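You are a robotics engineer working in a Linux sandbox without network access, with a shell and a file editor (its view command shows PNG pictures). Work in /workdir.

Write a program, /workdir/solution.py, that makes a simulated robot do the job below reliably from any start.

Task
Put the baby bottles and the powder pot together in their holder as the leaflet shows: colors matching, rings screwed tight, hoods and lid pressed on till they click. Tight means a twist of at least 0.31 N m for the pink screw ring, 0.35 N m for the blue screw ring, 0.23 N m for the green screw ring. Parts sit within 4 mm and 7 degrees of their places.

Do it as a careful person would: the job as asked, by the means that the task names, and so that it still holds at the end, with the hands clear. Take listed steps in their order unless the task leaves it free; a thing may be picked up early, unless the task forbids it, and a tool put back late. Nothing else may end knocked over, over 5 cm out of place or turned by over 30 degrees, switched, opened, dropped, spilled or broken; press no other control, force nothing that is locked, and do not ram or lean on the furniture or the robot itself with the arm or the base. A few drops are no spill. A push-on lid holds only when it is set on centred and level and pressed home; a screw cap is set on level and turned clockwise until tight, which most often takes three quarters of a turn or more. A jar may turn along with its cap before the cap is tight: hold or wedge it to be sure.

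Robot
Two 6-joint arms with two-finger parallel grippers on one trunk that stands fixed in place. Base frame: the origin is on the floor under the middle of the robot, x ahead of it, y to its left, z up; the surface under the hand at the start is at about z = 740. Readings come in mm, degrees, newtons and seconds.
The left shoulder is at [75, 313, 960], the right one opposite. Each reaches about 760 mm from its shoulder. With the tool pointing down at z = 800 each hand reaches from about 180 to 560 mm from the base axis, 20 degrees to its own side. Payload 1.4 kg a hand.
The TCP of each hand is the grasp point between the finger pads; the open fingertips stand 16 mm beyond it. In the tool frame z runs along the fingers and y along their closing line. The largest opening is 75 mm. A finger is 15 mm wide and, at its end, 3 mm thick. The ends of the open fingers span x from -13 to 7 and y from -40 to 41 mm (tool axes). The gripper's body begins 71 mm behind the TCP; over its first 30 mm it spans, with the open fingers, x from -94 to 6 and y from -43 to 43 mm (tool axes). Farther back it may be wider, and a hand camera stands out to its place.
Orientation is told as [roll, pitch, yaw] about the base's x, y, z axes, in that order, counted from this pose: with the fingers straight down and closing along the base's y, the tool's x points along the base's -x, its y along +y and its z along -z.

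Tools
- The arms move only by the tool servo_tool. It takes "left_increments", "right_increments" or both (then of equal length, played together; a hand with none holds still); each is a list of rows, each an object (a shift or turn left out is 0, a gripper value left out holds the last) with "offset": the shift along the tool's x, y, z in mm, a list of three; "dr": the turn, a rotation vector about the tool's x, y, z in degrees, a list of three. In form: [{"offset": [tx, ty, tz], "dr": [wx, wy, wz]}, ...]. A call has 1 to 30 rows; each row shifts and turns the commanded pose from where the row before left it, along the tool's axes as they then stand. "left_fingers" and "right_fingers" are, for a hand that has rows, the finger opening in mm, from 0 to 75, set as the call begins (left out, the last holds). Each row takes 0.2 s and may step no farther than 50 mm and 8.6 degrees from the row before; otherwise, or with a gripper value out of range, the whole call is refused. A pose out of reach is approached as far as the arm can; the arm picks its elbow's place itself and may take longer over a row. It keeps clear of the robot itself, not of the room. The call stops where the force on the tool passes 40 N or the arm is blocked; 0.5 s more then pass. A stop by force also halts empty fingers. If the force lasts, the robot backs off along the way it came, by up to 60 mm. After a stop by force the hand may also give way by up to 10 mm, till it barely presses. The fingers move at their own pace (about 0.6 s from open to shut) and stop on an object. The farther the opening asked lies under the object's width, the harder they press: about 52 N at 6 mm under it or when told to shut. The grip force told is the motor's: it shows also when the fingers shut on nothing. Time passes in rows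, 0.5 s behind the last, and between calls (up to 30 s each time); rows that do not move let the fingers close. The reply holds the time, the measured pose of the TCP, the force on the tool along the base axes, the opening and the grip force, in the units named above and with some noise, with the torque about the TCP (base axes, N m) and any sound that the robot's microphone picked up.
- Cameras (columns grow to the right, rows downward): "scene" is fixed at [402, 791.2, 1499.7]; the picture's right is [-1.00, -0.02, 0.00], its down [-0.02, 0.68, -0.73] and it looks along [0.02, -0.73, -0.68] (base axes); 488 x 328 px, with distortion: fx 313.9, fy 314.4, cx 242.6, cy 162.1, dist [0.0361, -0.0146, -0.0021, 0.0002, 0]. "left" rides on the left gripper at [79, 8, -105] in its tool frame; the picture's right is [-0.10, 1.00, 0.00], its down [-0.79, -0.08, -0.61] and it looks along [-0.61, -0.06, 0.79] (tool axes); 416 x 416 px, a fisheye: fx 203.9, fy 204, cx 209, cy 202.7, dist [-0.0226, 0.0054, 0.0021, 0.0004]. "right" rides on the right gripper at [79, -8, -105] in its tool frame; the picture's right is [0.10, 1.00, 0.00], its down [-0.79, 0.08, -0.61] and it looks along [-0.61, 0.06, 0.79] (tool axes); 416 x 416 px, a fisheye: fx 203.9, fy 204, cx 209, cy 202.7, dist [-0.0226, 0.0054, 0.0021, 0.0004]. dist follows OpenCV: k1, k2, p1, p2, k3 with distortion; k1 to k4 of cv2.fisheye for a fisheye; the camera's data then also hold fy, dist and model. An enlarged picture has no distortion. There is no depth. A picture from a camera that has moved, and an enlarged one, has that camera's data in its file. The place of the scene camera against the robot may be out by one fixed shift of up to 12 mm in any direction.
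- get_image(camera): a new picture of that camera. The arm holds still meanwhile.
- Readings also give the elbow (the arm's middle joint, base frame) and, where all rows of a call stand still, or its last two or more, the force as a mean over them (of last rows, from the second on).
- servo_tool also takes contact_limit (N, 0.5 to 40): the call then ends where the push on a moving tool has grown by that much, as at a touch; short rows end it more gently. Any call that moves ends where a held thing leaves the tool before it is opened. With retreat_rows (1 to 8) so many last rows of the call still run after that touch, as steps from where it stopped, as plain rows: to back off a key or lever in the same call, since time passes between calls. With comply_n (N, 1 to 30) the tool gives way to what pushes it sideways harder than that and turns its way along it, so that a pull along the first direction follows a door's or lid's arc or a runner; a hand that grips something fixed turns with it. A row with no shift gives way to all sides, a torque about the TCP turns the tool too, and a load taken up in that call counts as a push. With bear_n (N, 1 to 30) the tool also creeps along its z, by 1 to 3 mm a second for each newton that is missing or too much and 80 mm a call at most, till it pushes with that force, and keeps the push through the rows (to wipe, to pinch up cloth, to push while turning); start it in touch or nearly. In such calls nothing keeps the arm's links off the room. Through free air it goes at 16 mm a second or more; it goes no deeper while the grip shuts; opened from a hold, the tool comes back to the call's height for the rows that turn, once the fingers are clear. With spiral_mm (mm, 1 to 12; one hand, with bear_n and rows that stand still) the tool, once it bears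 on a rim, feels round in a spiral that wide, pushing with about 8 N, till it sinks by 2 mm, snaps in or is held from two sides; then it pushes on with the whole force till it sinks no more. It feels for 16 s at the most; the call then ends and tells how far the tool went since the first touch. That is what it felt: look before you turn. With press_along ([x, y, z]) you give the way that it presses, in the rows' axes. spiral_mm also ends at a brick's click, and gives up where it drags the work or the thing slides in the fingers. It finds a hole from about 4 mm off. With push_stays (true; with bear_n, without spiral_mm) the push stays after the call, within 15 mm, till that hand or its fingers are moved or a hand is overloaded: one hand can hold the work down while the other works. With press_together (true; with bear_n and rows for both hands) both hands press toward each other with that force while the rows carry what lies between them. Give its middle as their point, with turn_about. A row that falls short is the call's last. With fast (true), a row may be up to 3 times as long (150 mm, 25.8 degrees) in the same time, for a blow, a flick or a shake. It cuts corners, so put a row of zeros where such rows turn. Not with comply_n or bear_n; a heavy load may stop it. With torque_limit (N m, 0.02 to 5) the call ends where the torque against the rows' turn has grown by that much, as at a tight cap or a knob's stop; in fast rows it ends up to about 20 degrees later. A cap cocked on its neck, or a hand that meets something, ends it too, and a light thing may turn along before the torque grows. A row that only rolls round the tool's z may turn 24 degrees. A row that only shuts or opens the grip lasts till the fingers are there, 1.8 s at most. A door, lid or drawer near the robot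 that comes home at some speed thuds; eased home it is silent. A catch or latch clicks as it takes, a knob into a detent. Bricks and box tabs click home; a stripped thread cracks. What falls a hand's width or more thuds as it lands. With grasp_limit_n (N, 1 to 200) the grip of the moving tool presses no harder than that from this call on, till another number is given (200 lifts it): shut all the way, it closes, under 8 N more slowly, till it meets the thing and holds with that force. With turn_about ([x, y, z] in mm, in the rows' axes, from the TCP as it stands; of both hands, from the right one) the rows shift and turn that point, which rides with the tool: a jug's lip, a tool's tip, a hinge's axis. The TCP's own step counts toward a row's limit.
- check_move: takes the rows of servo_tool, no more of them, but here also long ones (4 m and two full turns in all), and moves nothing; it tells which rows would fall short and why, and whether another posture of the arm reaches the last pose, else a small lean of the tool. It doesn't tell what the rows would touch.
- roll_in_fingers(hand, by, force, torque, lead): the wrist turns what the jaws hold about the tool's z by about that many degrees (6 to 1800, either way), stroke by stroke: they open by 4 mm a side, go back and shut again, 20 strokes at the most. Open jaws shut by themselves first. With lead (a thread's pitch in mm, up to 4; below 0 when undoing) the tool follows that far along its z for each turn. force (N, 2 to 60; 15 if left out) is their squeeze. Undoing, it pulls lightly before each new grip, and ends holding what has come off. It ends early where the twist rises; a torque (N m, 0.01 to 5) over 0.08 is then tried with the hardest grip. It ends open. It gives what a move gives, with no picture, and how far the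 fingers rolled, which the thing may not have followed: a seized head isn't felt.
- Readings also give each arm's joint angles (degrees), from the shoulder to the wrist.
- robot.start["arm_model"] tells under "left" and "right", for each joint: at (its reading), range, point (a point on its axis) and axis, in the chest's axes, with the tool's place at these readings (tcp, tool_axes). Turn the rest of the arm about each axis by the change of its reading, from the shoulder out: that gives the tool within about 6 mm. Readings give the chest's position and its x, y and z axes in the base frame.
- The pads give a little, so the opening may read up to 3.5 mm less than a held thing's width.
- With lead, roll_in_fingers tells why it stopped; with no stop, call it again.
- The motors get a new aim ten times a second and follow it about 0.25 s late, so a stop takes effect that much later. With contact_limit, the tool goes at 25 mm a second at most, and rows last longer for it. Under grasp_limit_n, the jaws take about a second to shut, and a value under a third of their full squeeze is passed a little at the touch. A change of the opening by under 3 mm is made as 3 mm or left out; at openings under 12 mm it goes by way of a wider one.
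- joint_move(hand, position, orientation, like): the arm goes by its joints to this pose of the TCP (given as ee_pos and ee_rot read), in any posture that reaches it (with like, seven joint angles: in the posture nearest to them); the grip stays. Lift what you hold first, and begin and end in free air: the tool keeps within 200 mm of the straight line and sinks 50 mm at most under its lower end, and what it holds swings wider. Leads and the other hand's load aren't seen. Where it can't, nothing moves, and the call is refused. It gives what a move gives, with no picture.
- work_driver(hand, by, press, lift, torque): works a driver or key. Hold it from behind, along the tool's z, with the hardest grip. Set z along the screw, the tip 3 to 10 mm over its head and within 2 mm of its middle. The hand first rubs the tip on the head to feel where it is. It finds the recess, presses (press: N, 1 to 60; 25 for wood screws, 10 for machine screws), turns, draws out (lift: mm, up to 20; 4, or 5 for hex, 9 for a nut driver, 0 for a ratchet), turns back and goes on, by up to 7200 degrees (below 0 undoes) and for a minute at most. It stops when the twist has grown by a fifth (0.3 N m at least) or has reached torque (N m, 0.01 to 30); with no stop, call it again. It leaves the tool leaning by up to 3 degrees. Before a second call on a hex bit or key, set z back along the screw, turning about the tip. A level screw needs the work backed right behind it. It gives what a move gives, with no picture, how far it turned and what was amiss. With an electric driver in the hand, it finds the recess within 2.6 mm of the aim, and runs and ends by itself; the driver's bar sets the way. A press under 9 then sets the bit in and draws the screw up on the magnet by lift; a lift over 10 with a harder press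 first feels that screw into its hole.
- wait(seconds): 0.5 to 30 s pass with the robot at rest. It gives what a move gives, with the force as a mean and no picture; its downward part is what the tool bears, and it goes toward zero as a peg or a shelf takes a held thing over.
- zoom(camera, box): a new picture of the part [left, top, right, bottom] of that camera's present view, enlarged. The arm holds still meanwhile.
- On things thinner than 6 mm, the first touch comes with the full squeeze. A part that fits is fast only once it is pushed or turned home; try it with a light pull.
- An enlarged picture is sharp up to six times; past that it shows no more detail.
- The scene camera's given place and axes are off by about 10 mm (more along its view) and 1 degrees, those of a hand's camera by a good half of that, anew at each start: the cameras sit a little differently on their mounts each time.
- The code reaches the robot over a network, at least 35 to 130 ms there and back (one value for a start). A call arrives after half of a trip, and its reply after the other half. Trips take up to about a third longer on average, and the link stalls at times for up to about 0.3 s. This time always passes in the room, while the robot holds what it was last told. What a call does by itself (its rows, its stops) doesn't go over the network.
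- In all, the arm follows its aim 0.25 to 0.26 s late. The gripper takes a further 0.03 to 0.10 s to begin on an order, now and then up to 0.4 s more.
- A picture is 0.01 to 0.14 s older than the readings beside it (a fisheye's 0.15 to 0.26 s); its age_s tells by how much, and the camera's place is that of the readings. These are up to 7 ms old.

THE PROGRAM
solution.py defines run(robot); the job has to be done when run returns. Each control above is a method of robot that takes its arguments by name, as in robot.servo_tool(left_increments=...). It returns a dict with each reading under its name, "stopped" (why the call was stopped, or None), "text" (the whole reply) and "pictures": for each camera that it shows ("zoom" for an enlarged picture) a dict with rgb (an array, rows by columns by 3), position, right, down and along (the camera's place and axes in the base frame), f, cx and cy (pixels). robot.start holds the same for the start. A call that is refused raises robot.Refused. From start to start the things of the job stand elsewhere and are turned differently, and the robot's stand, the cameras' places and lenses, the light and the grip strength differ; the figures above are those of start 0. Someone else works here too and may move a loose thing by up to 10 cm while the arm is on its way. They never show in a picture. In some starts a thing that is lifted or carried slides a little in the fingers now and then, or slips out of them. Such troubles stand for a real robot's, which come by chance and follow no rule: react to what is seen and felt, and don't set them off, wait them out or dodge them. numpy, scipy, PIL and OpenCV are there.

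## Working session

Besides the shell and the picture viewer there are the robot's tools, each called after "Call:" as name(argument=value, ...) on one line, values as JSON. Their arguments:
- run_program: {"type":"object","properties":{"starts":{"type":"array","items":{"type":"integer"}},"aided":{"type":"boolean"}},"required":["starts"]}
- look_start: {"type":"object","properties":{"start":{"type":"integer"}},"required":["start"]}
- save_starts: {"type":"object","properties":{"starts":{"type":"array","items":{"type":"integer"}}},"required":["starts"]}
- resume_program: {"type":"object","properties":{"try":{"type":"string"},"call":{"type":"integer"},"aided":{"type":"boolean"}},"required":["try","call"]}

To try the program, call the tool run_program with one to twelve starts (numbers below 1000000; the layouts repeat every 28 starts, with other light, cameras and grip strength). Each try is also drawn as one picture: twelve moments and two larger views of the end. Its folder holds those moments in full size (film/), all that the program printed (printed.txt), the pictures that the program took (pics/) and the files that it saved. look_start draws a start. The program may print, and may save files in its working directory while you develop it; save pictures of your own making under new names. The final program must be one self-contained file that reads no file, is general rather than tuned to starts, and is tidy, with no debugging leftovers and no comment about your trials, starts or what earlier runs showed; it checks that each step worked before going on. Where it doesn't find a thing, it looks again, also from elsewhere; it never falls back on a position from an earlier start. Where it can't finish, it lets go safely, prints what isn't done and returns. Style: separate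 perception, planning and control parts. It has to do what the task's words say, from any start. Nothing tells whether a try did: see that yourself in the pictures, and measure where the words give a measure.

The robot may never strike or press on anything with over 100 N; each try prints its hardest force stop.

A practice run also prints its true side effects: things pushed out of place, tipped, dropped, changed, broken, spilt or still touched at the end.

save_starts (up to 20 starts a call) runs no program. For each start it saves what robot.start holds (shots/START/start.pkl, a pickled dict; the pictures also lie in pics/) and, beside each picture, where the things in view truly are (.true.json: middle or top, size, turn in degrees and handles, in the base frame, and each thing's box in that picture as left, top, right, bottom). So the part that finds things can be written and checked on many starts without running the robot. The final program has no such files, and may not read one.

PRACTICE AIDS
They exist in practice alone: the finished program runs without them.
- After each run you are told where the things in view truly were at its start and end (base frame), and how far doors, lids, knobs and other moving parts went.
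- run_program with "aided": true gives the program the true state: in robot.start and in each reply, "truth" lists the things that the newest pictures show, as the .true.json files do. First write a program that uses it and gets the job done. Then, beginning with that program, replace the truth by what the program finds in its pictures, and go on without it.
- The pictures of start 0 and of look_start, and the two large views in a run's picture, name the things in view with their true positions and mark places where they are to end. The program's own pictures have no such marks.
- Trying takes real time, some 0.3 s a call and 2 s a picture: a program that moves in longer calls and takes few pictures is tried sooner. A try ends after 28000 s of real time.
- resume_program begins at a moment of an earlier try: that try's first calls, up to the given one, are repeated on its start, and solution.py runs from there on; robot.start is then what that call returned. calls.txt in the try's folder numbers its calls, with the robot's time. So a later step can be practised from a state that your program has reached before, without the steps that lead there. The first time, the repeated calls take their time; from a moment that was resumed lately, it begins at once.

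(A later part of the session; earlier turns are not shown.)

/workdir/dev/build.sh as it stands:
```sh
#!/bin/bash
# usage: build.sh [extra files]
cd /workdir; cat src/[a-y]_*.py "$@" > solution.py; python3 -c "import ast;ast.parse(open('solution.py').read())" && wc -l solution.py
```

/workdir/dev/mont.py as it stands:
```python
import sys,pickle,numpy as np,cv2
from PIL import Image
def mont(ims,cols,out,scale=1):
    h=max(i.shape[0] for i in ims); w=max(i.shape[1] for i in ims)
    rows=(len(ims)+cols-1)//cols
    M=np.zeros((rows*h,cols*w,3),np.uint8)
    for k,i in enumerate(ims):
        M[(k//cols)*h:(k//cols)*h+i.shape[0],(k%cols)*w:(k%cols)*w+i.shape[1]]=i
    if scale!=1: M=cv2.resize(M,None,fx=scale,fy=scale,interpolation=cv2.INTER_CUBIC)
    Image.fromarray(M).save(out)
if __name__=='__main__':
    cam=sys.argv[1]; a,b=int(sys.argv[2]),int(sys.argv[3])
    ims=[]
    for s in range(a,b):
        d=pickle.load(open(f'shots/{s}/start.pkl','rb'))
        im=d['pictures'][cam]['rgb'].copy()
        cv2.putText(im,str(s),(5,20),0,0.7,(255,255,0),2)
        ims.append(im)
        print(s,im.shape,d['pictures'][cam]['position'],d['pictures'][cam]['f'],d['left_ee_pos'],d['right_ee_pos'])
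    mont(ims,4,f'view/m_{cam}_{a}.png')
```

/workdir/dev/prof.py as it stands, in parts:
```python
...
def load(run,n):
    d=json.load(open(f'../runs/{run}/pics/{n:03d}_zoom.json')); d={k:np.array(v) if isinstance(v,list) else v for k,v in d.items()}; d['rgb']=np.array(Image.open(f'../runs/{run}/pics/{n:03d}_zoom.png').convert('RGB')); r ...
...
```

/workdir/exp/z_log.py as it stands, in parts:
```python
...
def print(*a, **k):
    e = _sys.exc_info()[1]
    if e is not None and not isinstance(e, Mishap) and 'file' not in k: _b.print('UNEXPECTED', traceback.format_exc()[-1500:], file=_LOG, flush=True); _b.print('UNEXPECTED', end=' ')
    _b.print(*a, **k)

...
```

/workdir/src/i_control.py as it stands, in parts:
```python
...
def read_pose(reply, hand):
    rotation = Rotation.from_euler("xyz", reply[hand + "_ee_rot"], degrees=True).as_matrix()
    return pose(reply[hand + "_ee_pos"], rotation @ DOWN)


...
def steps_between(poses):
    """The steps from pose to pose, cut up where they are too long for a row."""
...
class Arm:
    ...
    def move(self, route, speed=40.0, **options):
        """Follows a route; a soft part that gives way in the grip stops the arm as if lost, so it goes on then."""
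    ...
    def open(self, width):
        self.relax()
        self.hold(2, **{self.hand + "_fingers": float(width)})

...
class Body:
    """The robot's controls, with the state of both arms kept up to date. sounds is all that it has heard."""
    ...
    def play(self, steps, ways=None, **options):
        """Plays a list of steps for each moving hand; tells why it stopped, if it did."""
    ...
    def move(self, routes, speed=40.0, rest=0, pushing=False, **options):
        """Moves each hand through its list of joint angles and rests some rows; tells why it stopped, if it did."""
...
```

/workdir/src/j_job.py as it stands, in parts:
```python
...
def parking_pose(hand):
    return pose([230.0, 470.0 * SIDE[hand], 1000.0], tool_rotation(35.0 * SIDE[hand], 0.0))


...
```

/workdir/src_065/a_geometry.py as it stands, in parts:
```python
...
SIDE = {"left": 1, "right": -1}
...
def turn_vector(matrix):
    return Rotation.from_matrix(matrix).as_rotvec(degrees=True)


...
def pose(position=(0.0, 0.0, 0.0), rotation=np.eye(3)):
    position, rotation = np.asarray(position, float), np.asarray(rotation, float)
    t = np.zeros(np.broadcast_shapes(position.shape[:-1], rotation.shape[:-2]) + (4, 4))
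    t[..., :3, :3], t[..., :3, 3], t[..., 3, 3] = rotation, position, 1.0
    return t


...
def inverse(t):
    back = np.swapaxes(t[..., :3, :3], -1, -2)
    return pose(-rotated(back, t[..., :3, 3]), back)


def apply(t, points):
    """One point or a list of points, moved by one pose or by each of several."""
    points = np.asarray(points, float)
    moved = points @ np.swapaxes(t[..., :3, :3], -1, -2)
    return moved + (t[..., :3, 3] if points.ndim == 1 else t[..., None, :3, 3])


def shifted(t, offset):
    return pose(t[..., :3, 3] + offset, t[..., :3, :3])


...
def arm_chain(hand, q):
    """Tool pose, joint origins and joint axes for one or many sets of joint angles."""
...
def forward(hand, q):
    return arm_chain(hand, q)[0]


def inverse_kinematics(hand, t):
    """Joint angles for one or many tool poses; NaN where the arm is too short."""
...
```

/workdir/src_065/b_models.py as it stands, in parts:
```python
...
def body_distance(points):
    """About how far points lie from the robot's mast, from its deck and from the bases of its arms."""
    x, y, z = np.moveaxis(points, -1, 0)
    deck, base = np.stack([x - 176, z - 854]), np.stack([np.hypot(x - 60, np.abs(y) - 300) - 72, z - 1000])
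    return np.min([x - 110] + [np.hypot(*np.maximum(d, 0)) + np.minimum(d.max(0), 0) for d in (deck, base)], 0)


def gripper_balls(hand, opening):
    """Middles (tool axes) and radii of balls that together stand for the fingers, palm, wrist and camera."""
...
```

```bash
cd /workdir; cat src/f_room.py; grep -n -A14 "def body_distance" src/*.py; grep -n -i "short\|reach\|clear" runs/068_start116/calls.txt | head; sed -n 733,744p runs/068_start116/calls.txt | cut -c1-300; ls exp; grep -l check_move exp/* dev/* bak/* 2>/dev/null
```

```text
# =============================================================================
# Perception: what else stands on the table
# =============================================================================

POST_HEIGHT, POST_RADIUS, POST_PITCH = 45.0, 9.0, 68.5
STAND_HALF = (95.0, 30.0)


class Room:
    """A map of heights. Space is empty where the pictures show the bare table or the floor through it."""
    CELL = 5.0
    ORIGIN = np.array([50.0, -850.0, TABLE])
    SIZE = (180, 340, 72)

    def __init__(self, pictures, parts):
        self.ground = self.ORIGIN + self.CELL * np.moveaxis(np.indices(self.SIZE[:2] + (1,)), 0, -1)[:, :, 0]
        views = [picture.open_view(parts) for picture in pictures]
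        woods = [ndimage.binary_erosion(picture.colour("wood") > 0.5) for picture in pictures]
        hits, looks = self.votes(pictures, [np.logical_and(woods, views), views])
        labels, _ = ndimage.label(ndimage.binary_opening(hits >= np.maximum(2, 0.4 * looks), iterations=2))
        self.wood = labels == np.bincount(labels[labels > 0]).argmax()
        table = cv2.convexHull(np.argwhere(self.wood)[:, ::-1].astype(np.int32))
        table = cv2.fillConvexPoly(np.zeros(self.SIZE[:2], np.uint8), table, 1) > 0
        inner, bare = ndimage.binary_erosion(table, iterations=4), ndimage.binary_erosion(self.wood, iterations=3)
        clear, telling = [], []
        for picture, wood, view in zip(pictures, woods, views):
            pixels = picture.grid(1)
            behind = self.cells(picture.on_level(pixels, TABLE))[:2]
            beside = ~inner[behind] & (picture.rays(pixels)[..., 2] < -0.6) & (picture.colour("grey") > 0.5)
            clear.append(view & (wood | beside))
            telling.append(view & bare[behind])
        self.heights = self.carve(pictures, views, clear, telling)
        self.posts = self.find_posts(pictures, [picture.open_view() for picture in pictures])
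        self.wood |= table & np.any([self.under(part, 25.0) for part in parts], 0)
        self.forget(parts)

    def cells(self, points):
        index = np.clip(np.round((points - self.ORIGIN) / self.CELL), 0, np.array(self.SIZE) - 1).astype(int)
        return tuple(np.moveaxis(index, -1, 0))

    def votes(self, pictures, masks, height=0.0, where=True):
        """For each list of masks, one mask a picture: on how many of them each cell lies at a height."""
        rows, columns = np.nonzero(np.broadcast_to(where, self.SIZE[:2]))
        points = self.ground[rows, columns] + height * Z
        counts = np.zeros((len(masks),) + self.SIZE[:2], int)
        for picture, *own in zip(pictures, *masks):
            pixels = picture.pixels(points)
            shown = picture.lens.covers(pixels) & (length(points - picture.eye) < 750)
            u, v = np.round(pixels[shown]).astype(int).T
            counts[:, rows[shown], columns[shown]] += np.array([mask[v, u] for mask in own])
        return counts

    def carve(self, pictures, views, clear, telling):
        """A column is solid up to where it is first seen through, or as high as it hides bare table."""
        hiding = np.logical_and(telling, np.logical_not(clear))
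        heights, base, solid = np.zeros(self.SIZE[:2]), True, True
        for height in np.arange(0.0, self.CELL * self.SIZE[2] - 60, 8.0):
            hits, looks, hides, tells = self.votes(pictures, [clear, views, hiding, telling], height, base)
            thinnest = np.ones(2 * [int(max(2, height / 30))])
            solid = ndimage.binary_opening(solid & (hits < np.maximum(2, 0.3 * looks)) & (hits < looks), thinnest)
            tall = ndimage.binary_opening((hides > 0.8 * tells) & (tells > 1), thinnest)
            heights[solid | tall] = 1.1 * height + 4.0
            base = heights > 0
        return base * ndimage.grey_dilation(ndimage.grey_closing(heights, (4, 4)), (2, 2))

    def find_posts(self, pictures, views):
        """The three hollow posts of the vents' stand, told by their dark mouths; none if they don't show."""
        low = np.kron(ndimage.binary_dilation((self.heights > 0) & (self.heights < 150), iterations=2), np.ones((2, 2)))
        index = np.argwhere(low)
        points = self.ORIGIN + np.c_[(index - 0.5) * self.CELL / 2, np.full(len(index), POST_HEIGHT)]
        darkness, looks = np.zeros((2,) + low.shape)
        for picture, view in zip(pictures, views):
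            light, pixels = np.log(picture.rgb.mean(-1) + 5), picture.pixels(points)
            shown = picture.lens.covers(pixels) & (length(points - picture.eye) < 500)
            u, v = np.round(pixels[shown]).astype(int).T
            darkness[tuple(index[shown].T)] += ((cv2.GaussianBlur(light, (0, 0), 3.0) - light) * view)[v, u]
            looks[tuple(index[shown].T)] += view[v, u]
        darkness = ndimage.grey_dilation(darkness / (looks + 1), (2, 2))
        steps = POST_PITCH * direction(np.arange(0.0, 180.0, 2.0))[:, None] * [[-1], [0], [1]]
        middles = np.argsort(-darkness[tuple(index.T)])[:400]
        trios = np.round(index[middles, None, None] + steps[..., :2] * 2 / self.CELL).astype(int)
        scores = ndimage.map_coordinates(darkness, np.moveaxis(trios, -1, 0), order=0)
        best = np.unravel_index(np.sqrt(np.maximum(scores, 0)).sum(-1).argmax(), scores.shape[:2])
        return points[middles[best[0]]] + steps[best[1]] if np.median(scores[best]) > 0.15 else np.zeros((0, 3))

    def under(self, part, margin):
        """The cells over which a part lies."""
        spine = apply(part.pose, np.linspace(0, part.shape.height, 12)[:, None] * Z)
        radius = 8.0 if part.kind == "vent" and part.axis[2] < 0.9 else part.shape.reach
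        return length(flat(self.ground[:, :, None] - spine)).min(-1) < radius + margin

    def forget(self, parts):
        """Takes out of the map what is known to be parts of the set."""
        for part in parts:
            self.heights[self.under(part, 6.0)] = 0.0
        stand = self.stand_distance(self.ground)
        self.heights[stand < 22] = 0.0
        filled = self.CELL * np.arange(self.SIZE[2]) < self.heights[..., None] - 5.0
        self.distances = (self.CELL * ndimage.distance_transform_edt(~filled) - self.CELL / 2).astype(np.float32)
        self.bare = self.CELL * ndimage.distance_transform_edt(self.wood & (self.heights == 0) & (stand > 0))

    def stand_distance(self, points):
        distance = np.full(points.shape[:-1], 99.0)
        if len(self.posts):
            near = length(points - self.posts[1]) < 170
            x, y, z = ((points[near] - self.posts[1]) @ about(2, heading(self.posts[2] - self.posts[0]))).T
            plate = np.c_[np.abs(x) - STAND_HALF[0], np.abs(y) - STAND_HALF[1], z + POST_HEIGHT - PLATE]
            posts = np.c_[np.hypot(np.minimum(np.abs(x), np.abs(np.abs(x) - POST_PITCH)), y) - POST_RADIUS, z - 2]
            distance[near] = np.minimum(length(np.maximum(plate, 0)), length(np.maximum(posts, 0)))
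        return distance

    def distance(self, points):
        return np.minimum(self.distances[self.cells(points)], self.stand_distance(points))

    def space(self, points):
        """How far the bare table reaches round each point."""
        return self.bare[self.cells(points)[:2]]
src/b_models.py:246:def body_distance(points):
src/b_models.py-247-    """About how far points lie from the robot's mast, from its deck and from the bases of its arms."""
src/b_models.py-248-    x, y, z = np.moveaxis(points, -1, 0)
src/b_models.py-249-    deck, base = np.stack([x - 176, z - 854]), np.stack([np.hypot(x - 60, np.abs(y) - 300) - 72, z - 1000])
src/b_models.py-250-    return np.min([x - 110] + [np.hypot(*np.maximum(d, 0)) + np.minimum(d.max(0), 0) for d in (deck, base)], 0)
src/b_models.py-251-
src/b_models.py-252-
src/b_models.py-253-def gripper_balls(hand, opening):
src/b_models.py-254-    """Middles (tool axes) and radii of balls that together stand for the fingers, palm, wrist and camera."""
src/b_models.py-255-    finger = [(x, y, z) for z, low, thickness in FINGER_SECTIONS
src/b_models.py-256-              for x in np.linspace(low, 8, int((8 - low) / 13) + 2) for y in (0, thickness)]
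src/b_models.py-257-    palm = box(np.linspace(-86, 0, 6), np.linspace(-38, 38, 5), [-72, -93])
src/b_models.py-258-    wrist = box([-44], [0], [-125, -166, -200])
src/b_models.py-259-    camera = [(x, 8 * SIDE[hand], -126) for x in (15, 35, 55)] + [(82, 8 * SIDE[hand], -122)]
src/b_models.py-260-    radii = 2 * len(finger) * [0] + len(palm) * [11] + len(wrist) * [38] + [14, 14, 14, 18]
733 1275.7 s servo_tool
734 1277.5 s servo_tool
735 1278.5 s servo_tool
736 1279.3 s servo_tool
737 1280.1 s servo_tool
738 1280.9 s servo_tool
739 1281.7 s servo_tool
740 1283.5 s servo_tool
741 1284.7 s servo_tool
742 1286.7 s servo_tool
743 1287.5 s joint_move
744 1294.1 s servo_tool
common.py
e1.py
e2.py
e3.py
e4.py
e5.py
e6.py
fr.py
p1.py
p2.py
p3.py
p4.py
z_far.py
z_log.py
z_reach.py
z_teat.py
z_teat2.py
zcheck.py
zk.py
zq.py
zring.py
zstrip.py
zt.py
zz.py
exp/e1.py
exp/zcheck.py
```

```bash
cd /workdir; cat exp/zcheck.py | head -30; cat > exp/z_lim.py <<'E'

def run(robot):
    np.set_printoptions(precision=1, suppress=True, linewidth=200)
    body = Body(robot); out = open('lim.txt', 'w'); import pickle; rows = []
    def check(hand, q):
        step = inverse(read_pose(body.reply, hand)) @ forward(hand, np.array(q, float))
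        try:
            r = robot.check_move(**{hand + '_increments': [{"offset": step[:3, 3].tolist(), "dr": turn_vector(step[:3, :3]).tolist()}]})
            return r['text']
        except robot.Refused as e:
            return 'REFUSED ' + str(e)
    for q in ([70.6, 58.7, 53.4, 63.6, 97.1, -82.9], [70.6, 61.6, 55.2, 63.4, 94.6, -82.9], [70.6, 63.9, 56.5, 63.9, 92.2, -82.8], [70.6, 71.9, 60.8, 66, 83.7, -82.2]):
        print(q, check('left', q)[:400])
    for hand in SIDE:
        for q1 in (0, 30, 45, 55, 65, 75, 85):
            for q3 in (25, 50, 75):
                for q2 in (45, 55, 60, 65, 70, 75, 80, 90):
                    q = [q1, q2, q3, np.clip(170 - q2 - q3, -80, 80), 90, 0]
                    t = check(hand, q); print(hand, q, forward(hand, np.array(q, float))[:3, 3], t[:300].replace('\n', ' '), file=out, flush=True)
E
dev/build.sh exp/z_lim.py
```

```text
def run(robot):
    np.set_printoptions(precision=0, suppress=True, linewidth=220)
    body = Body(robot); hand='right'; arm = body.arms[hand]
    now = read_pose(body.reply, hand); shown=0
    for lean, yaw in ((60,32),(90,0),(90,40),(30,30)):
      for y in (-250,-100,60):
        for z in (800, 875, 950):
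            lo, hi = 200., 420.; why=''
            for _ in range(6):
                x=(lo+hi)/2
                T = pose([x,y,z], tool_rotation(yaw, lean)); q=inverse_kinematics(hand,T)
                step = inverse(now) @ T
                r = robot.check_move(right_increments=[{"offset": step[:3,3].tolist(), "dr": turn_vector(step[:3,:3]).tolist()}])
                t=r['text']
                if shown<2 : print(t[:400]); shown+=1
                if 'short' in t and 'no row' not in t.lower() and 'none' not in t.lower(): lo=x; why=t
                else: hi=x
            T = pose([hi,y,z], tool_rotation(yaw, lean)); q=inverse_kinematics(hand,T)
            o=arm_chain(hand,q)[1]
            print(lean,yaw,y,z,'x',round(hi),'knuckle',o[3],'wrist',o[4],'room %.0f'%joint_room(q), why[30:130].replace('\n',' '))
2864 solution.py
```

Call:
run_program(starts=[4], aided=true)

```text
start 4: the program ran to its end; ended at 46 s after 340 calls; force stops 0; side effects: none; picture: runs/069_start4/film.png
truly, at the start (base frame, mm): bottle holder middle [477.0, -186.0, 757.0], turned -91.0 degrees; pink baby bottle middle [608.0, 154.0, 796.0], turned -29.0 degrees; vent tube middle [564.0, -143.0, 752.0], turned 174.0 degrees; rubber teat middle [379.0, -110.0, 758.0], turned -137.0 degrees; blue baby bottle middle [638.0, -23.0, 796.0], turned -93.0 degrees; vent tube middle [394.0, -298.0, 752.0], turned -165.0 degrees; rubber teat middle [370.0, -428.0, 758.0], turned 66.0 degrees; green baby bottle middle [610.0, -211.0, 796.0], turned -175.0 degrees; vent tube middle [642.0, -580.0, 752.0], turned -95.0 degrees; rubber teat middle [370.0, -345.0, 758.0], turned -73.0 degrees; milk powder pot middle [333.0, -9.0, 770.0], turned 114.0 degrees;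 pink screw ring middle [623.0, -392.0, 751.0], turned -37.0 degrees; pink bottle hood middle [477.0, 99.0, 762.0], turned 62.0 degrees; blue screw ring middle [366.0, -532.0, 751.0], turned -170.0 degrees; blue bottle hood middle [540.0, 236.0, 762.0], turned 172.0 degrees; green screw ring middle [305.0, -274.0, 751.0], turned 86.0 degrees
truly, at the end (base frame, mm): bottle holder middle [477.0, -186.0, 757.0], turned -91.0 degrees; pink baby bottle middle [608.0, 154.0, 796.0], turned -29.0 degrees; vent tube middle [564.0, -143.0, 752.0], turned 174.0 degrees; rubber teat middle [379.0, -110.0, 758.0], turned -137.0 degrees; blue baby bottle middle [638.0, -23.0, 796.0], turned -93.0 degrees; vent tube middle [394.0, -298.0, 752.0], turned -165.0 degrees; rubber teat middle [370.0, -428.0, 758.0], turned 66.0 degrees; green baby bottle middle [610.0, -211.0, 796.0], turned -175.0 degrees; vent tube middle [642.0, -580.0, 752.0], turned -95.0 degrees; rubber teat middle [370.0, -345.0, 758.0], turned -73.0 degrees; milk powder pot middle [333.0, -9.0, 770.0], turned 114.0 degrees; pink screw ring middle [623.0, -392.0, 751.0], turned -37.0 degrees; pink bottle hood middle [477.0, 99.0, 762.0], turned 62.0 degrees; blue screw ring middle [366.0, -532.0, 751.0], turned -170.0 degrees; blue bottle hood middle [540.0, 236.0, 762.0], turned 172.0 degrees; green screw ring middle [305.0, -274.0, 751.0], turned 86.0 degrees
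[70.6, 58.7, 53.4, 63.6, 97.1, -82.9] every row is in reach
[70.6, 61.6, 55.2, 63.4, 94.6, -82.9] left hand would fall short: row 1 (row 1: the arm would meet the robot's body; short by 58.0 mm and 16.0 degrees; no clear posture reaches the last pose from here; it does with the tool turned by [-14.0, 5.0, -1.0] degrees about the base axes)
[70.6, 63.9, 56.5, 63.9, 92.2, -82.8] left hand would fall short: row 1 (row 1: the arm would meet the robot's body; short by 100.0 mm and 27.0 degrees; no clear posture reaches the last pose from here; it does with the tool turned by [-7.0, 13.0, 1.0] degrees about the base axes)
[70.6, 71.9, 60.8, 66, 83.7, -82.2] left hand would fall short: row 1 (row 1: the arm would meet the robot's body; short by 150.0 mm and 41.0 degrees; no clear posture reaches the last pose from here; it does with the tool turned by [-13.0, 25.0, 10.0] degrees about the base axes)
```

```bash
cd /workdir; python3 - <<'E'
import re
last=None
for l in open('runs/069_start4/lim.txt'):
    m=re.match(r'(\w+) \[(\d+), (\d+), (\d+), .*?\] \[(.*?)\] (.*)',l)
    h,q1,q2,q3,p,t=m.groups()
    if (h,q1,q3)!=last: print(); print(h[0],q1,'q3',q3,end=': '); last=(h,q1,q3)
    print(q2+('' if 'every' in t else ('B' if 'body' in t else '?')),end=' ')
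E
grep -v "every\|body" runs/069_start4/lim.txt | head -3
```

```text
l 0 q3 25: 45 55 60 65 70 75 80 90 
l 0 q3 50: 45 55 60 65 70 75 80 90 
l 0 q3 75: 45 55 60 65 70 75 80 90 
l 30 q3 25: 45 55 60 65 70 75 80 90 
l 30 q3 50: 45 55 60 65 70 75 80 90 
l 30 q3 75: 45 55 60 65 70 75 80 90 
l 45 q3 25: 45 55 60 65 70 75 80 90 
l 45 q3 50: 45 55 60 65 70 75 80 90 
l 45 q3 75: 45 55 60 65 70 75 80 90 
l 55 q3 25: 45 55? 60? 65? 70? 75? 80? 90 
l 55 q3 50: 45 55? 60? 65? 70? 75 80 90 
l 55 q3 75: 45? 55? 60 65 70 75 80 90 
l 65 q3 25: 45 55? 60? 65? 70? 75? 80? 90 
l 65 q3 50: 45 55? 60? 65? 70? 75? 80 90 
l 65 q3 75: 45? 55? 60 65 70 75 80 90 
l 75 q3 25: 45? 55 60? 65? 70? 75B 80B 90B 
l 75 q3 50: 45 55B 60B 65B 70B 75B 80B 90B 
l 75 q3 75: 45B 55B 60B 65B 70B 75B 80B 90B 
l 85 q3 25: 45? 55? 60? 65? 70B 75B 80B 90B 
l 85 q3 50: 45? 55B 60B 65B 70B 75B 80B 90B 
l 85 q3 75: 45B 55B 60B 65B 70B 75B 80B 90B 
r 0 q3 25: 45 55 60 65 70 75 80 90 
r 0 q3 50: 45 55 60 65 70 75 80 90 
r 0 q3 75: 45 55 60 65 70 75 80 90 
r 30 q3 25: 45 55 60 65 70 75 80 90 
r 30 q3 50: 45 55 60 65 70 75 80 90 
r 30 q3 75: 45 55 60 65 70 75 80 90 
r 45 q3 25: 45 55 60 65 70 75 80 90 
r 45 q3 50: 45 55 60 65 70 75 80 90 
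r 45 q3 75: 45 55 60 65 70 75 80 90 
r 55 q3 25: 45 55 60 65 70 75 80 90 
r 55 q3 50: 45 55 60 65 70 75 80 90 
r 55 q3 75: 45 55 60 65 70 75 80 90 
r 65 q3 25: 45 55 60 65 70 75 80 90 
r 65 q3 50: 45 55 60 65 70 75 80 90 
r 65 q3 75: 45 55 60 65 70 75 80 90 
r 75 q3 25: 45 55 60 65 70B 75B 80B 90 
r 75 q3 50: 45 55B 60B 65B 70B 75B 80B 90B 
r 75 q3 75: 45B 55B 60B 65B 70B 75B 80B 90B 
r 85 q3 25: 45 55? 60? 65? 70B 75B 80B 90B 
r 85 q3 50: 45 55B 60B 65B 70B 75B 80B 90B 
r 85 q3 75: 45B 55B 60B 65B 70B 75B 80B 90B left [55, 55, 25, np.int64(80), 90, 0] [ 351.4 -116.1  972.2] left hand would fall short: row 1 (row 1: the arm would meet the other arm; short by 23.0 mm and 3.0 degrees; no clear posture reaches the last pose from here; it does with the tool turned by [-8.0, 12.0, -5.0] degrees about the base axes)
left [55, 60, 25, np.int64(80), 90, 0] [ 350.9 -115.4  929.6] left hand would fall short: row 1 (row 1: the arm would meet the other arm; short by 20.0 mm and 2.0 degrees; no clear posture reaches the last pose from here; it does with the tool turned by [-3.0, -14.0, 3.0] degrees about the base axes)
left [55, 65, 25, np.int64(80), 90, 0] [ 348.3 -111.8  887.3] left hand would fall short: row 1 (row 1: the arm would meet the other arm; short by 36.0 mm and 4.0 degrees; no clear posture reaches the last pose from here; it does with the tool turned by [-8.0, 12.0, -3.0] degrees about the base axes)
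```

```bash
cd /workdir; cat > exp/z_lim.py <<'E'

def run(robot):
    np.set_printoptions(precision=1, suppress=True, linewidth=200)
    body = Body(robot); import pickle; rows = []; rng = np.random.default_rng(0)
    def check(hand, q):
        step = inverse(read_pose(body.reply, hand)) @ forward(hand, np.array(q, float))
        return robot.check_move(**{hand + '_increments': [{"offset": step[:3, 3].tolist(), "dr": turn_vector(step[:3, :3]).tolist()}]})['text']
    for hand in SIDE:
        body.move({h: [inverse_kinematics(h, parking_pose(h))] for h in SIDE})
        body.move({hand: [np.array([35, 15, 75, 80, 90, 0.]), np.array([50, 25, 65, 75, 90, 0.])]})
        for k in range(70 if hand == 'left' else 25):
            q = np.array([0, rng.uniform(25, 95), rng.uniform(15, 110), 0, 90 + rng.uniform(-10, 10), rng.uniform(-100, 100)])
            q[3] = np.clip(rng.uniform(110, 180) - q[1] - q[2], -80, 80)
            if forward(hand, q)[2, 3] < 745: continue
            lo, hi, why = 45., 95., ''
            for _ in range(7):
                q[0] = (lo + hi) / 2; t = check(hand, q)
                if 'every' in t: lo = q[0]
                else: hi, why = q[0], t
            rows.append((hand, q.copy(), why))
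        pickle.dump(rows, open('lim.pkl', 'wb'))
    arm = body.arms['right']
    for q in ([66, 50, 50, 20, 90, 0.], [72, 55, 50, 15, 90, 0], [76, 60, 50, 10, 90, 0], [66, 50, 50, 20, 90, 0.]):
        print(body.move({'right': [np.array(q, float)]}), arm.q, {k: v for k, v in body.reply.items() if not k.startswith(('left', 'right', 'chest', 'truth', 'pict', 'text'))}, [l for l in body.reply['text'].split('\n') if not l.startswith(('left_', 'right_', 'chest'))])
E
dev/build.sh exp/z_lim.py
```

```text
2869 solution.py
```

Call:
run_program(starts=[4], aided=true)

```text
start 4: the program ran to its end; ended at 78 s after 409 calls; force stops 0; side effects: none; picture: runs/070_start4/film.png
truly, at the start (base frame, mm): bottle holder middle [477.0, -186.0, 757.0], turned -91.0 degrees; pink baby bottle middle [608.0, 154.0, 796.0], turned -29.0 degrees; vent tube middle [564.0, -143.0, 752.0], turned 174.0 degrees; rubber teat middle [379.0, -110.0, 758.0], turned -137.0 degrees; blue baby bottle middle [638.0, -23.0, 796.0], turned -93.0 degrees; vent tube middle [394.0, -298.0, 752.0], turned -165.0 degrees; rubber teat middle [370.0, -428.0, 758.0], turned 66.0 degrees; green baby bottle middle [610.0, -211.0, 796.0], turned -175.0 degrees; vent tube middle [642.0, -580.0, 752.0], turned -95.0 degrees; rubber teat middle [370.0, -345.0, 758.0], turned -73.0 degrees; milk powder pot middle [333.0, -9.0, 770.0], turned 114.0 degrees; pink screw ring middle [623.0, -392.0, 751.0], turned -37.0 degrees; pink bottle hood middle [477.0, 99.0, 762.0], turned 62.0 degrees; blue screw ring middle [366.0, -532.0, 751.0], turned -170.0 degrees; blue bottle hood middle [540.0, 236.0, 762.0], turned 172.0 degrees; green screw ring middle [305.0, -274.0, 751.0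], turned 86.0 degrees
truly, at the end (base frame, mm): bottle holder middle [477.0, -186.0, 757.0], turned -91.0 degrees; pink baby bottle middle [608.0, 154.0, 796.0], turned -29.0 degrees; vent tube middle [564.0, -143.0, 752.0], turned 174.0 degrees; rubber teat middle [379.0, -110.0, 758.0], turned -137.0 degrees; blue baby bottle middle [638.0, -23.0, 796.0], turned -93.0 degrees; vent tube middle [394.0, -298.0, 752.0], turned -165.0 degrees; rubber teat middle [370.0, -428.0, 758.0], turned 66.0 degrees; green baby bottle middle [610.0, -211.0, 796.0], turned -175.0 degrees; vent tube middle [642.0, -580.0, 752.0], turned -95.0 degrees; rubber teat middle [370.0, -345.0, 758.0], turned -73.0 degrees; milk powder pot middle [333.0, -9.0, 770.0], turned 114.0 degrees; pink screw ring middle [623.0, -392.0, 751.0], turned -37.0 degrees; pink bottle hood middle [477.0, 99.0, 762.0], turned 62.0 degrees; blue screw ring middle [366.0, -532.0, 751.0], turned -170.0 degrees; blue bottle hood middle [540.0, 236.0, 762.0], turned 172.0 degrees; green screw ring middle [305.0, -274.0, 751.0], turned 86.0 degrees
None [66.  49.6 49.9 20.4 90.2  0.1] {'stopped': None, 'time': 73.0} ['time: 73.0', "right joints allow a turn about the tool's z of: [120.0, -120.0]"]
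None [71.9 54.7 50.8 15.  89.8  0. ] {'stopped': None, 'time': 74.6} ['time: 74.6', "right joints allow a turn about the tool's z of: [120.0, -120.0]"]
None [76.1 59.9 50.3 10.1 90.1  0.1] {'stopped': None, 'time': 75.8} ['time: 75.8', "right joints allow a turn about the tool's z of: [60.0, -40.0]"]
None [66.  50.6 49.9 19.8 89.9 -0.1] {'stopped': None, 'time': 77.7} ['time: 77.7', "right joints allow a turn about the tool's z of: [120.0, -120.0]"]
```

```bash
cd /workdir/dev; cat > l1.py <<'E'
from lib import *
np.set_printoptions(precision=0, suppress=True, linewidth=220)
R=pickle.load(open('/workdir/runs/070_start4/lim.pkl','rb'))
for h,q,why in sorted(R,key=lambda r:r[1][0]):
    T,o,_=arm_chain(h,q); m,r=gripper_balls(h,75.); s=np.array([1,SIDE[h],1])
    print(h[0],q,'el',o[2]*s,'kn',o[3]*s,'wr',o[4]*s,'tcp',T[:3,3]*s,'grip %.0f'%(body_distance(apply(T,m))-r).min(),why[42:80].split(';')[0][-14:],'N' if 'no clear' in why else '')
E
OMP_NUM_THREADS=1 python3 l1.py
```

```text
l [ 45.  82.  15.  64.  97. -93.] el [258. 100. 996.] kn [ 434.  -79. 1024.] wr [451. -96. 954.] tcp [534. -89. 804.] grip 231 pose from this N
r [59. 76. 23. 41. 87.  4.] el [ 200.   62. 1025.] kn [ 328. -154. 1047.] wr [ 352. -195.  991.] tcp [ 379. -264.  835.] grip 123 m is stretched N
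l [ 60.  61. 103. -49.  81.  68.] el [ 184.   82. 1088.] kn [246. -26. 869.] wr [280. -84. 838.] tcp [ 291. -236.  757.] grip -17 e robot's body 
l [ 63.  54.  93. -11.  93.  92.] el [ 167.   93. 1116.] kn [253. -71. 944.] wr [ 276. -117.  891.] tcp [ 298. -239.  771.] grip -13 e robot's body N
l [ 67.  38. 106.  23.  96.  -4.] el [ 130.  132. 1169.] kn [ 204.  -45. 1005.] wr [211. -60. 933.] tcp [227. -47. 762.] grip -23 e robot's body N
l [ 68.  75.  59. -17.  90.  58.] el [ 163.   45. 1029.] kn [ 245. -158.  904.] wr [ 269. -219.  871.] tcp [ 287. -362.  776.] grip -17 e robot's body 
l [69. 69. 62.  1. 83. 35.] el [ 156.   51. 1053.] kn [ 237. -157.  935.] wr [ 257. -208.  886.] tcp [ 250. -314.  750.] grip -19 e robot's body 
r [69. 54. 73. 34. 94. 17.] el [ 144.   82. 1115.] kn [ 228. -133. 1014.] wr [ 236. -155.  944.] tcp [ 240. -169.  773.] grip -11 e robot's body N
l [ 70.  42.  99. -11.  85. -75.] el [ 128.  116. 1156.] kn [ 198.  -72. 1003.] wr [ 218. -125.  955.] tcp [ 285. -230.  837.] grip -5 e robot's body N
r [70. 74. 34. 40. 99. 34.] el [ 155.   44. 1034.] kn [ 243. -192. 1019.] wr [ 257. -230.  956.] tcp [ 281. -286.  795.] grip -11 e robot's body N
r [ 70.  39. 104. -11.  82. -99.] el [ 123.  124. 1165.] kn [ 188.  -59. 1004.] wr [ 206. -111.  954.] tcp [ 268. -227.  844.] grip -14 e robot's body 
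r [ 70.  61.  59.  38.  86. -54.] el [ 145.   63. 1086.] kn [ 226. -165. 1014.] wr [ 235. -190.  945.] tcp [ 269. -218.  779.] grip -12 e robot's body 
l [ 71.  70.  41.  57.  81. -97.] el [ 146.   47. 1052.] kn [ 227. -190. 1024.] wr [ 233. -206.  952.] tcp [ 262. -242.  786.] grip -16 e robot's body N
r [71. 67. 33. 66. 82.  1.] el [ 145.   50. 1061.] kn [ 226. -188. 1075.] wr [ 232. -204. 1003.] tcp [ 208. -205.  832.] grip -11 e robot's body N
l [ 72.  55.  74.  14. 100.  90.] el [ 133.   76. 1112.] kn [ 204. -142. 1006.] wr [ 218. -185.  948.] tcp [ 236. -289.  812.] grip -15 e robot's body N
l [72. 59. 37. 33. 96. 85.] el [ 136.   67. 1098.] kn [ 213. -171. 1133.] wr [ 231. -226. 1087.] tcp [ 247. -358.  978.] grip -0  the other arm N
l [73. 52. 56. 57. 90. 95.] el [ 127.   83. 1124.] kn [ 202. -157. 1107.] wr [ 208. -176. 1036.] tcp [ 180. -236.  877.] grip -36 e robot's body N
l [73. 65. 16. 71. 95. 96.] el [ 137.   52. 1072.] kn [ 206. -169. 1171.] wr [ 216. -203. 1106.] tcp [ 215. -293.  959.] grip -18  the other arm N
r [73. 90. 29.  0. 92. 39.] el [144.  29. 962.] kn [ 216. -203.  895.] wr [ 236. -265.  858.] tcp [ 252. -394.  746.] grip -30 e robot's body 
r [73. 57. 52. 46. 85. 50.] el [ 131.   70. 1105.] kn [ 206. -169. 1082.] wr [ 215. -199. 1014.] tcp [ 181. -255.  855.] grip -22 e robot's body N
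l [74. 47. 61. 27. 98. 87.] el [ 120.   97. 1141.] kn [ 192. -145. 1123.] wr [ 206. -195. 1071.] tcp [ 220. -315.  948.] grip -26  the other arm N
l [ 74.  65.  61.  33.  98. -83.] el [ 133.   52. 1074.] kn [ 200. -172.  980.] wr [ 207. -198.  911.] tcp [ 286. -229.  761.] grip -15 e robot's body 
l [ 74.  37.  97.   5.  91. -40.] el [ 109.  127. 1170.] kn [ 168.  -82. 1042.] wr [ 180. -129.  986.] tcp [ 232. -199.  837.] grip -4 e robot's body N
l [ 74.  63.  57.  41.  99. -92.] el [ 129.   55. 1081.] kn [ 195. -179. 1011.] wr [ 201. -201.  941.] tcp [ 281. -233.  792.] grip -14 e robot's body 
l [74. 66. 68. -3. 96. 12.] el [ 131.   49. 1067.] kn [ 190. -162.  941.] wr [ 205. -216.  894.] tcp [ 241. -310.  754.] grip -14 e robot's body 
l [ 74.  64.  71.   3.  97. -71.] el [ 129.   53. 1077.] kn [ 188. -154.  946.] wr [ 201. -202.  890.] tcp [ 286. -277.  761.] grip -18 e robot's body 
l [74. 66. 34. 80. 96. -2.] el [ 130.   49. 1069.] kn [ 198. -193. 1089.] wr [ 199. -194. 1015.] tcp [ 206. -148.  850.] grip -10 e robot's body N
r [ 74.  38.  86.  14.  82. -15.] el [ 109.  126. 1169.] kn [ 173. -102. 1084.] wr [ 187. -150. 1029.] tcp [ 196. -231.  877.] grip 2 e robot's body N
l [75. 37. 52. 27. 81. 45.] el [ 106.  126. 1170.] kn [ 169. -110. 1233.] wr [ 186. -174. 1200.] tcp [ 166. -314. 1102.] grip -32  the other arm N
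l [76. 74. 43. -0. 95. 14.] el [ 127.   34. 1032.] kn [ 187. -204.  974.] wr [ 203. -268.  941.] tcp [ 239. -393.  829.] grip -13 e robot's body N
l [76. 66. 27. 75. 99. 37.] el [ 124.   47. 1067.] kn [ 184. -193. 1116.] wr [ 188. -209. 1043.] tcp [ 188. -210.  871.] grip -22 e robot's body N
l [ 76.  34.  84.  53.  86. -62.] el [ 101.  138. 1179.] kn [ 161.  -99. 1117.] wr [ 164. -111. 1045.] tcp [ 191. -112.  875.] grip -32 e robot's body N
l [ 77.  80.  38.  16.  98. -88.] el [ 125.   28. 1005.] kn [ 181. -211.  944.] wr [ 194. -263.  893.] tcp [ 284. -359.  783.] grip -18 e robot's body 
l [ 77.  65.  46.  27.  92. -32.] el [ 116.   47. 1072.] kn [ 171. -197. 1042.] wr [ 182. -246.  987.] tcp [ 229. -323.  840.] grip -5 e robot's body N
l [77. 53. 34. 44. 82. 16.] el [ 110.   74. 1118.] kn [ 163. -162. 1190.] wr [ 175. -217. 1141.] tcp [ 161. -318. 1003.] grip -13  the other arm N
l [ 77.  54.  66. -11.  82. -19.] el [ 111.   71. 1114.] kn [ 164. -164. 1041.] wr [ 179. -232. 1016.] tcp [ 201. -373.  919.] grip -2  the other arm N
r [77. 26. 70. 21. 84. 95.] el [  90.  167. 1197.] kn [ 144.  -78. 1229.] wr [ 159. -142. 1195.] tcp [ 130. -296. 1124.] grip -90  the other arm N
l [ 78.  48.  32.  53.  93. -27.] el [ 104.   89. 1137.] kn [ 151. -137. 1240.] wr [ 162. -190. 1189.] tcp [ 211. -275. 1048.] grip -2  the other arm N
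r [ 78.  47.  83.  -3.  98. -32.] el [ 103.   92. 1140.] kn [ 150. -130. 1029.] wr [ 162. -188.  985.] tcp [ 229. -283.  859.] grip -15 e robot's body N
l [ 79.  52.  22.  65.  90. -14.] el [ 104.   75. 1121.] kn [ 146. -141. 1245.] wr [ 155. -188. 1188.] tcp [ 179. -260. 1034.] grip -13  the other arm N
r [ 79.  62.  37.  52.  96. -66.] el [ 108.   52. 1084.] kn [ 156. -195. 1107.] wr [ 163. -231. 1043.] tcp [ 231. -283.  893.] grip -15  the other arm N
l [ 80.  36.  58.  20.  96. -54.] el [  91.  129. 1175.] kn [ 135. -115. 1221.] wr [ 147. -181. 1191.] tcp [ 223. -308. 1102.] grip -14  the other arm N
l [ 80.  68.  18.  77.  94. -97.] el [ 107.   39. 1059.] kn [ 150. -197. 1137.] wr [ 153. -218. 1066.] tcp [ 218. -259.  912.] grip -15  the other arm N
l [80. 49. 56. 23. 99. 12.] el [  99.   84. 1133.] kn [ 144. -164. 1127.] wr [ 154. -222. 1082.] tcp [ 190. -321.  946.] grip -21  the other arm N
l [ 80.  52.  46.  46. 100.  56.] el [ 100.   76. 1124.] kn [ 145. -170. 1150.] wr [ 153. -213. 1091.] tcp [ 160. -294.  939.] grip -70  the other arm N
l [81. 47. 41. 58. 97. 76.] el [  95.   91. 1141.] kn [ 135. -148. 1213.] wr [ 141. -189. 1152.] tcp [ 135. -278. 1005.] grip -99  the other arm N
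r [ 81.  40.  22.  52.  91. -62.] el [  91.  112. 1162.] kn [ 122.  -74. 1329.] wr [ 133. -141. 1298.] tcp [ 198. -274. 1209.] grip -36  the other arm N
l [ 82.  72.  34.  11.  99. -27.] el [  97.   31. 1041.] kn [ 132. -218. 1032.] wr [ 141. -283.  998.] tcp [ 203. -401.  889.] grip -27  the other arm N
l [ 83.  47.  33.  70.  93. -61.] el [  87.   87. 1139.] kn [ 115. -142. 1240.] wr [ 120. -178. 1175.] tcp [ 175. -234. 1022.] grip -57  the other arm N
l [91. 27. 27. 80. 93. 29.] el [  56.  160. 1195.] kn [  52.   -2. 1388.] wr [  51.  -55. 1337.] tcp [  37. -149. 1194.] grip -137 e robot's body N
l [95. 26. 50. 54. 82. 31.] el [  49.  166. 1198.] kn [  31.  -55. 1318.] wr [  27. -112. 1271.] tcp [ -28. -209. 1140.] grip -186  
l [95. 37. 53. 61. 98. 12.] el [  46.  123. 1172.] kn [  26. -121. 1235.] wr [  23. -157. 1170.] tcp [  34. -202. 1005.] grip -148  
l [ 95.  39.  65.  75.  90. -82.] el [  45.  116. 1166.] kn [  25. -135. 1167.] wr [  25. -137. 1093.] tcp [  70. -138.  927.] grip -140  
l [ 95.  37.  52.  62.  95. -12.] el [  46.  122. 1171.] kn [  26. -122. 1234.] wr [  23. -157. 1170.] tcp [  44. -201. 1004.] grip -159  
l [95. 26. 83. 44. 94. 29.] el [  49.  165. 1198.] kn [  29.  -85. 1176.] wr [  26. -119. 1111.] tcp [  14. -160.  944.] grip -161 e robot's body N
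l [ 95.  30.  38.  80.  91. -21.] el [  48.  148. 1188.] kn [  31.  -58. 1334.] wr [  28.  -96. 1270.] tcp [  44. -149. 1108.] grip -165  
r [ 95.  28.  33.  80.  99. -67.] el [  48.  157. 1193.] kn [  34.  -28. 1364.] wr [  30.  -74. 1306.] tcp [  89. -165. 1172.] grip -139  
```

```bash
cd /workdir/dev; cat > l2.py <<'E'
from lib import *
np.set_printoptions(precision=0, suppress=True, linewidth=220)
h='left'
for q in ([70.6, 58.7, 53.4, 63.6, 97.1, -82.9], [70.6, 61.6, 55.2, 63.4, 94.6, -82.9], [70.6, 63.9, 56.5, 63.9, 92.2, -82.8], [70.6, 71.9, 60.8, 66, 83.7, -82.2]):
    T,o,_=arm_chain(h,np.array(q)); m,r=gripper_balls(h,52.); d=body_distance(apply(T,m))-r; i=d.argmin()
    print(q,'kn',o[3],'wr',o[4],'tcp',T[:3,3],'grip %.0f'%d.min(),m[i],apply(T,m[i]))
R=pickle.load(open('/workdir/runs/070_start4/lim.pkl','rb'))
for h,q,why in sorted(R,key=lambda r:r[1][0]):
    if 'body' not in why or q[0]>85: continue
    T,o,_=arm_chain(h,q); m,r=gripper_balls(h,75.); s=np.array([1,SIDE[h],1]); d=body_distance(apply(T,m))-r; i=d.argmin()
    print(h[0],q,'el',o[2]*s,'kn',o[3]*s,'wr',o[4]*s,'grip %.0f'%d.min(),m[i],apply(T,m[i])*s,'N' if 'no clear' in why else '')
E
OMP_NUM_THREADS=1 python3 l2.py
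```

```text
[70.6, 58.7, 53.4, 63.6, 97.1, -82.9] kn [ 224. -167. 1061.] wr [ 226. -172.  987.] tcp [ 289. -157.  827.] grip 4 [-96. -46. -46.] [ 177. -158.  858.]
[70.6, 61.6, 55.2, 63.4, 94.6, -82.9] kn [ 225. -170. 1029.] wr [ 225. -169.  955.] tcp [ 277. -145.  792.] grip -12 [-96. -54. -58.] [ 163. -141.  842.]
[70.6, 63.9, 56.5, 63.9, 92.2, -82.8] kn [ 226. -170. 1004.] wr [ 224. -165.  930.] tcp [ 265. -132.  766.] grip -22 [-96. -54. -58.] [ 154. -131.  824.]
[70.6, 71.9, 60.8, 66, 83.7, -82.2] kn [ 223. -164.  920.] wr [ 215. -141.  850.] tcp [219. -76. 691.] grip -52 [-96. -54. -58.] [124. -93. 769.]
l [ 60.  61. 103. -49.  81.  68.] el [ 184.   82. 1088.] kn [246. -26. 869.] wr [280. -84. 838.] grip -17 [  82.    8. -122.] [ 177. -145.  778.] 
l [ 63.  54.  93. -11.  93.  92.] el [ 167.   93. 1116.] kn [253. -71. 944.] wr [ 276. -117.  891.] grip -13 [  82.    8. -122.] [ 181. -202.  852.] N
l [ 67.  38. 106.  23.  96.  -4.] el [ 130.  132. 1169.] kn [ 204.  -45. 1005.] wr [211. -60. 933.] grip -23 [  8. -66. -58.] [153. -53. 809.] N
l [ 68.  75.  59. -17.  90.  58.] el [ 163.   45. 1029.] kn [ 245. -158.  904.] wr [ 269. -219.  871.] grip -17 [  82.    8. -122.] [ 177. -264.  785.] 
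l [69. 69. 62.  1. 83. 35.] el [ 156.   51. 1053.] kn [ 237. -157.  935.] wr [ 257. -208.  886.] grip -19 [  82.    8. -122.] [ 175. -191.  781.] 
r [69. 54. 73. 34. 94. 17.] el [ 144.   82. 1115.] kn [ 228. -133. 1014.] wr [ 236. -155.  944.] grip -11 [  82.   -8. -122.] [175. -70. 861.] N
l [ 70.  42.  99. -11.  85. -75.] el [ 128.  116. 1156.] kn [ 198.  -72. 1003.] wr [ 218. -125.  955.] grip -5 [-84. -66. -58.] [ 171. -189.  849.] N
r [70. 74. 34. 40. 99. 34.] el [ 155.   44. 1034.] kn [ 243. -192. 1019.] wr [ 257. -230.  956.] grip -11 [  82.   -8. -122.] [ 183. -191.  852.] N
r [ 70.  39. 104. -11.  82. -99.] el [ 123.  124. 1165.] kn [ 188.  -59. 1004.] wr [ 206. -111.  954.] grip -14 [-96.  66. -58.] [ 162. -153.  832.] 
r [ 70.  61.  59.  38.  86. -54.] el [ 145.   63. 1086.] kn [ 226. -165. 1014.] wr [ 235. -190.  945.] grip -12 [-84.  66. -58.] [ 164. -226.  839.] 
l [ 71.  70.  41.  57.  81. -97.] el [ 146.   47. 1052.] kn [ 227. -190. 1024.] wr [ 233. -206.  952.] grip -16 [-96. -66. -58.] [ 160. -182.  838.] N
r [71. 67. 33. 66. 82.  1.] el [ 145.   50. 1061.] kn [ 226. -188. 1075.] wr [ 232. -204. 1003.] grip -11 [ 8. 42. -2.] [ 165. -211.  838.] N
l [ 72.  55.  74.  14. 100.  90.] el [ 133.   76. 1112.] kn [ 204. -142. 1006.] wr [ 218. -185.  948.] grip -15 [  82.    8. -122.] [ 117. -252.  891.] N
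l [73. 52. 56. 57. 90. 95.] el [ 127.   83. 1124.] kn [ 202. -157. 1107.] wr [ 208. -176. 1036.] grip -36 [  82.    8. -122.] [  92. -228.  995.] N
r [73. 90. 29.  0. 92. 39.] el [144.  29. 962.] kn [ 216. -203.  895.] wr [ 236. -265.  858.] grip -30 [  82.   -8. -122.] [ 164. -277.  746.] 
r [73. 57. 52. 46. 85. 50.] el [ 131.   70. 1105.] kn [ 206. -169. 1082.] wr [ 215. -199. 1014.] grip -22 [  82.   -8. -122.] [ 106. -166.  945.] N
l [ 74.  65.  61.  33.  98. -83.] el [ 133.   52. 1074.] kn [ 200. -172.  980.] wr [ 207. -198.  911.] grip -15 [-96. -66. -58.] [ 161. -199.  782.] 
l [ 74.  37.  97.   5.  91. -40.] el [ 109.  127. 1170.] kn [ 168.  -82. 1042.] wr [ 180. -129.  986.] grip -4 [  8. -66. -58.] [ 168. -140.  850.] N
l [ 74.  63.  57.  41.  99. -92.] el [ 129.   55. 1081.] kn [ 195. -179. 1011.] wr [ 201. -201.  941.] grip -14 [-96. -66. -58.] [ 162. -185.  811.] 
l [74. 66. 68. -3. 96. 12.] el [ 131.   49. 1067.] kn [ 190. -162.  941.] wr [ 205. -216.  894.] grip -14 [  82.    8. -122.] [ 180. -176.  769.] 
l [ 74.  64.  71.   3.  97. -71.] el [ 129.   53. 1077.] kn [ 188. -154.  946.] wr [ 201. -202.  890.] grip -18 [-96. -66. -58.] [ 158. -259.  774.] 
l [74. 66. 34. 80. 96. -2.] el [ 130.   49. 1069.] kn [ 198. -193. 1089.] wr [ 199. -194. 1015.] grip -10 [  8. -40.   7.] [ 166. -150.  838.] N
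r [ 74.  38.  86.  14.  82. -15.] el [ 109.  126. 1169.] kn [ 173. -102. 1084.] wr [ 187. -150. 1029.] grip 2 [-96.  66. -58.] [ 123. -261.  980.] N
l [76. 74. 43. -0. 95. 14.] el [ 127.   34. 1032.] kn [ 187. -204.  974.] wr [ 203. -268.  941.] grip -13 [  82.    8. -122.] [ 181. -259.  810.] N
l [76. 66. 27. 75. 99. 37.] el [ 124.   47. 1067.] kn [ 184. -193. 1116.] wr [ 188. -209. 1043.] grip -22 [  82.    8. -122.] [ 106. -135.  968.] N
l [ 76.  34.  84.  53.  86. -62.] el [ 101.  138. 1179.] kn [ 161.  -99. 1117.] wr [ 164. -111. 1045.] grip -32 [-96. -66. -58.] [  78. -117.  938.] N
l [ 77.  80.  38.  16.  98. -88.] el [ 125.   28. 1005.] kn [ 181. -211.  944.] wr [ 194. -263.  893.] grip -18 [-86. -38. -93.] [ 169. -301.  813.] 
l [ 77.  65.  46.  27.  92. -32.] el [ 116.   47. 1072.] kn [ 171. -197. 1042.] wr [ 182. -246.  987.] grip -5 [  8. -58. -46.] [ 171. -276.  847.] N
r [ 78.  47.  83.  -3.  98. -32.] el [ 103.   92. 1140.] kn [ 150. -130. 1029.] wr [ 162. -188.  985.] grip -15 [-96.  66. -58.] [ 117. -301.  922.] N
```

```bash
cd /workdir; cat > exp/z_lim.py <<'E'

def run(robot):
    np.set_printoptions(precision=1, suppress=True, linewidth=200)
    body = Body(robot)
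    body.move({h: [inverse_kinematics(h, parking_pose(h))] for h in SIDE})
    arm = body.arms['left']
    body.move({'left': [np.array([35, 15, 75, 80, 90, 0.]), np.array([50, 25, 65, 75, 90, -80.]), np.array([70.6, 45, 53.4, 73.6, 97.1, -82.9])]})
    def show(r): print(r, arm.q, arm.aim if arm.command is not None else None, {k: v for k, v in body.reply.items() if not k.startswith(('left', 'right', 'chest', 'truth', 'pict', 'text'))}, [k for k in body.reply if k.startswith('left')][8:], [l for l in body.reply['text'].split('\n') if not l.startswith(('left_', 'right_', 'chest'))])
    for dx in (-10, -20, -20, -20, 20, 20):
        t = shifted(arm.command, dx * X)
        show(body.play({'left': steps_between(np.array([arm.command, t])) + 2 * [pose()]}))
    body.move({'left': [np.array([30, 30, 30, 100 - 15, 90, 0.])]})
    for dx in (10, 20, 20, -20):
        t = shifted(arm.command, dx * X)
        show(body.play({'left': steps_between(np.array([arm.command, t])) + 2 * [pose()]}))
E
dev/build.sh exp/z_lim.py; cat runs/06[0168]_*/log.txt | grep "push" | grep snap | awk '{print $6}' | sort -n | uniq -c
```

```text
2860 solution.py
      7 5
     41 11
     58 17
      3 22
```

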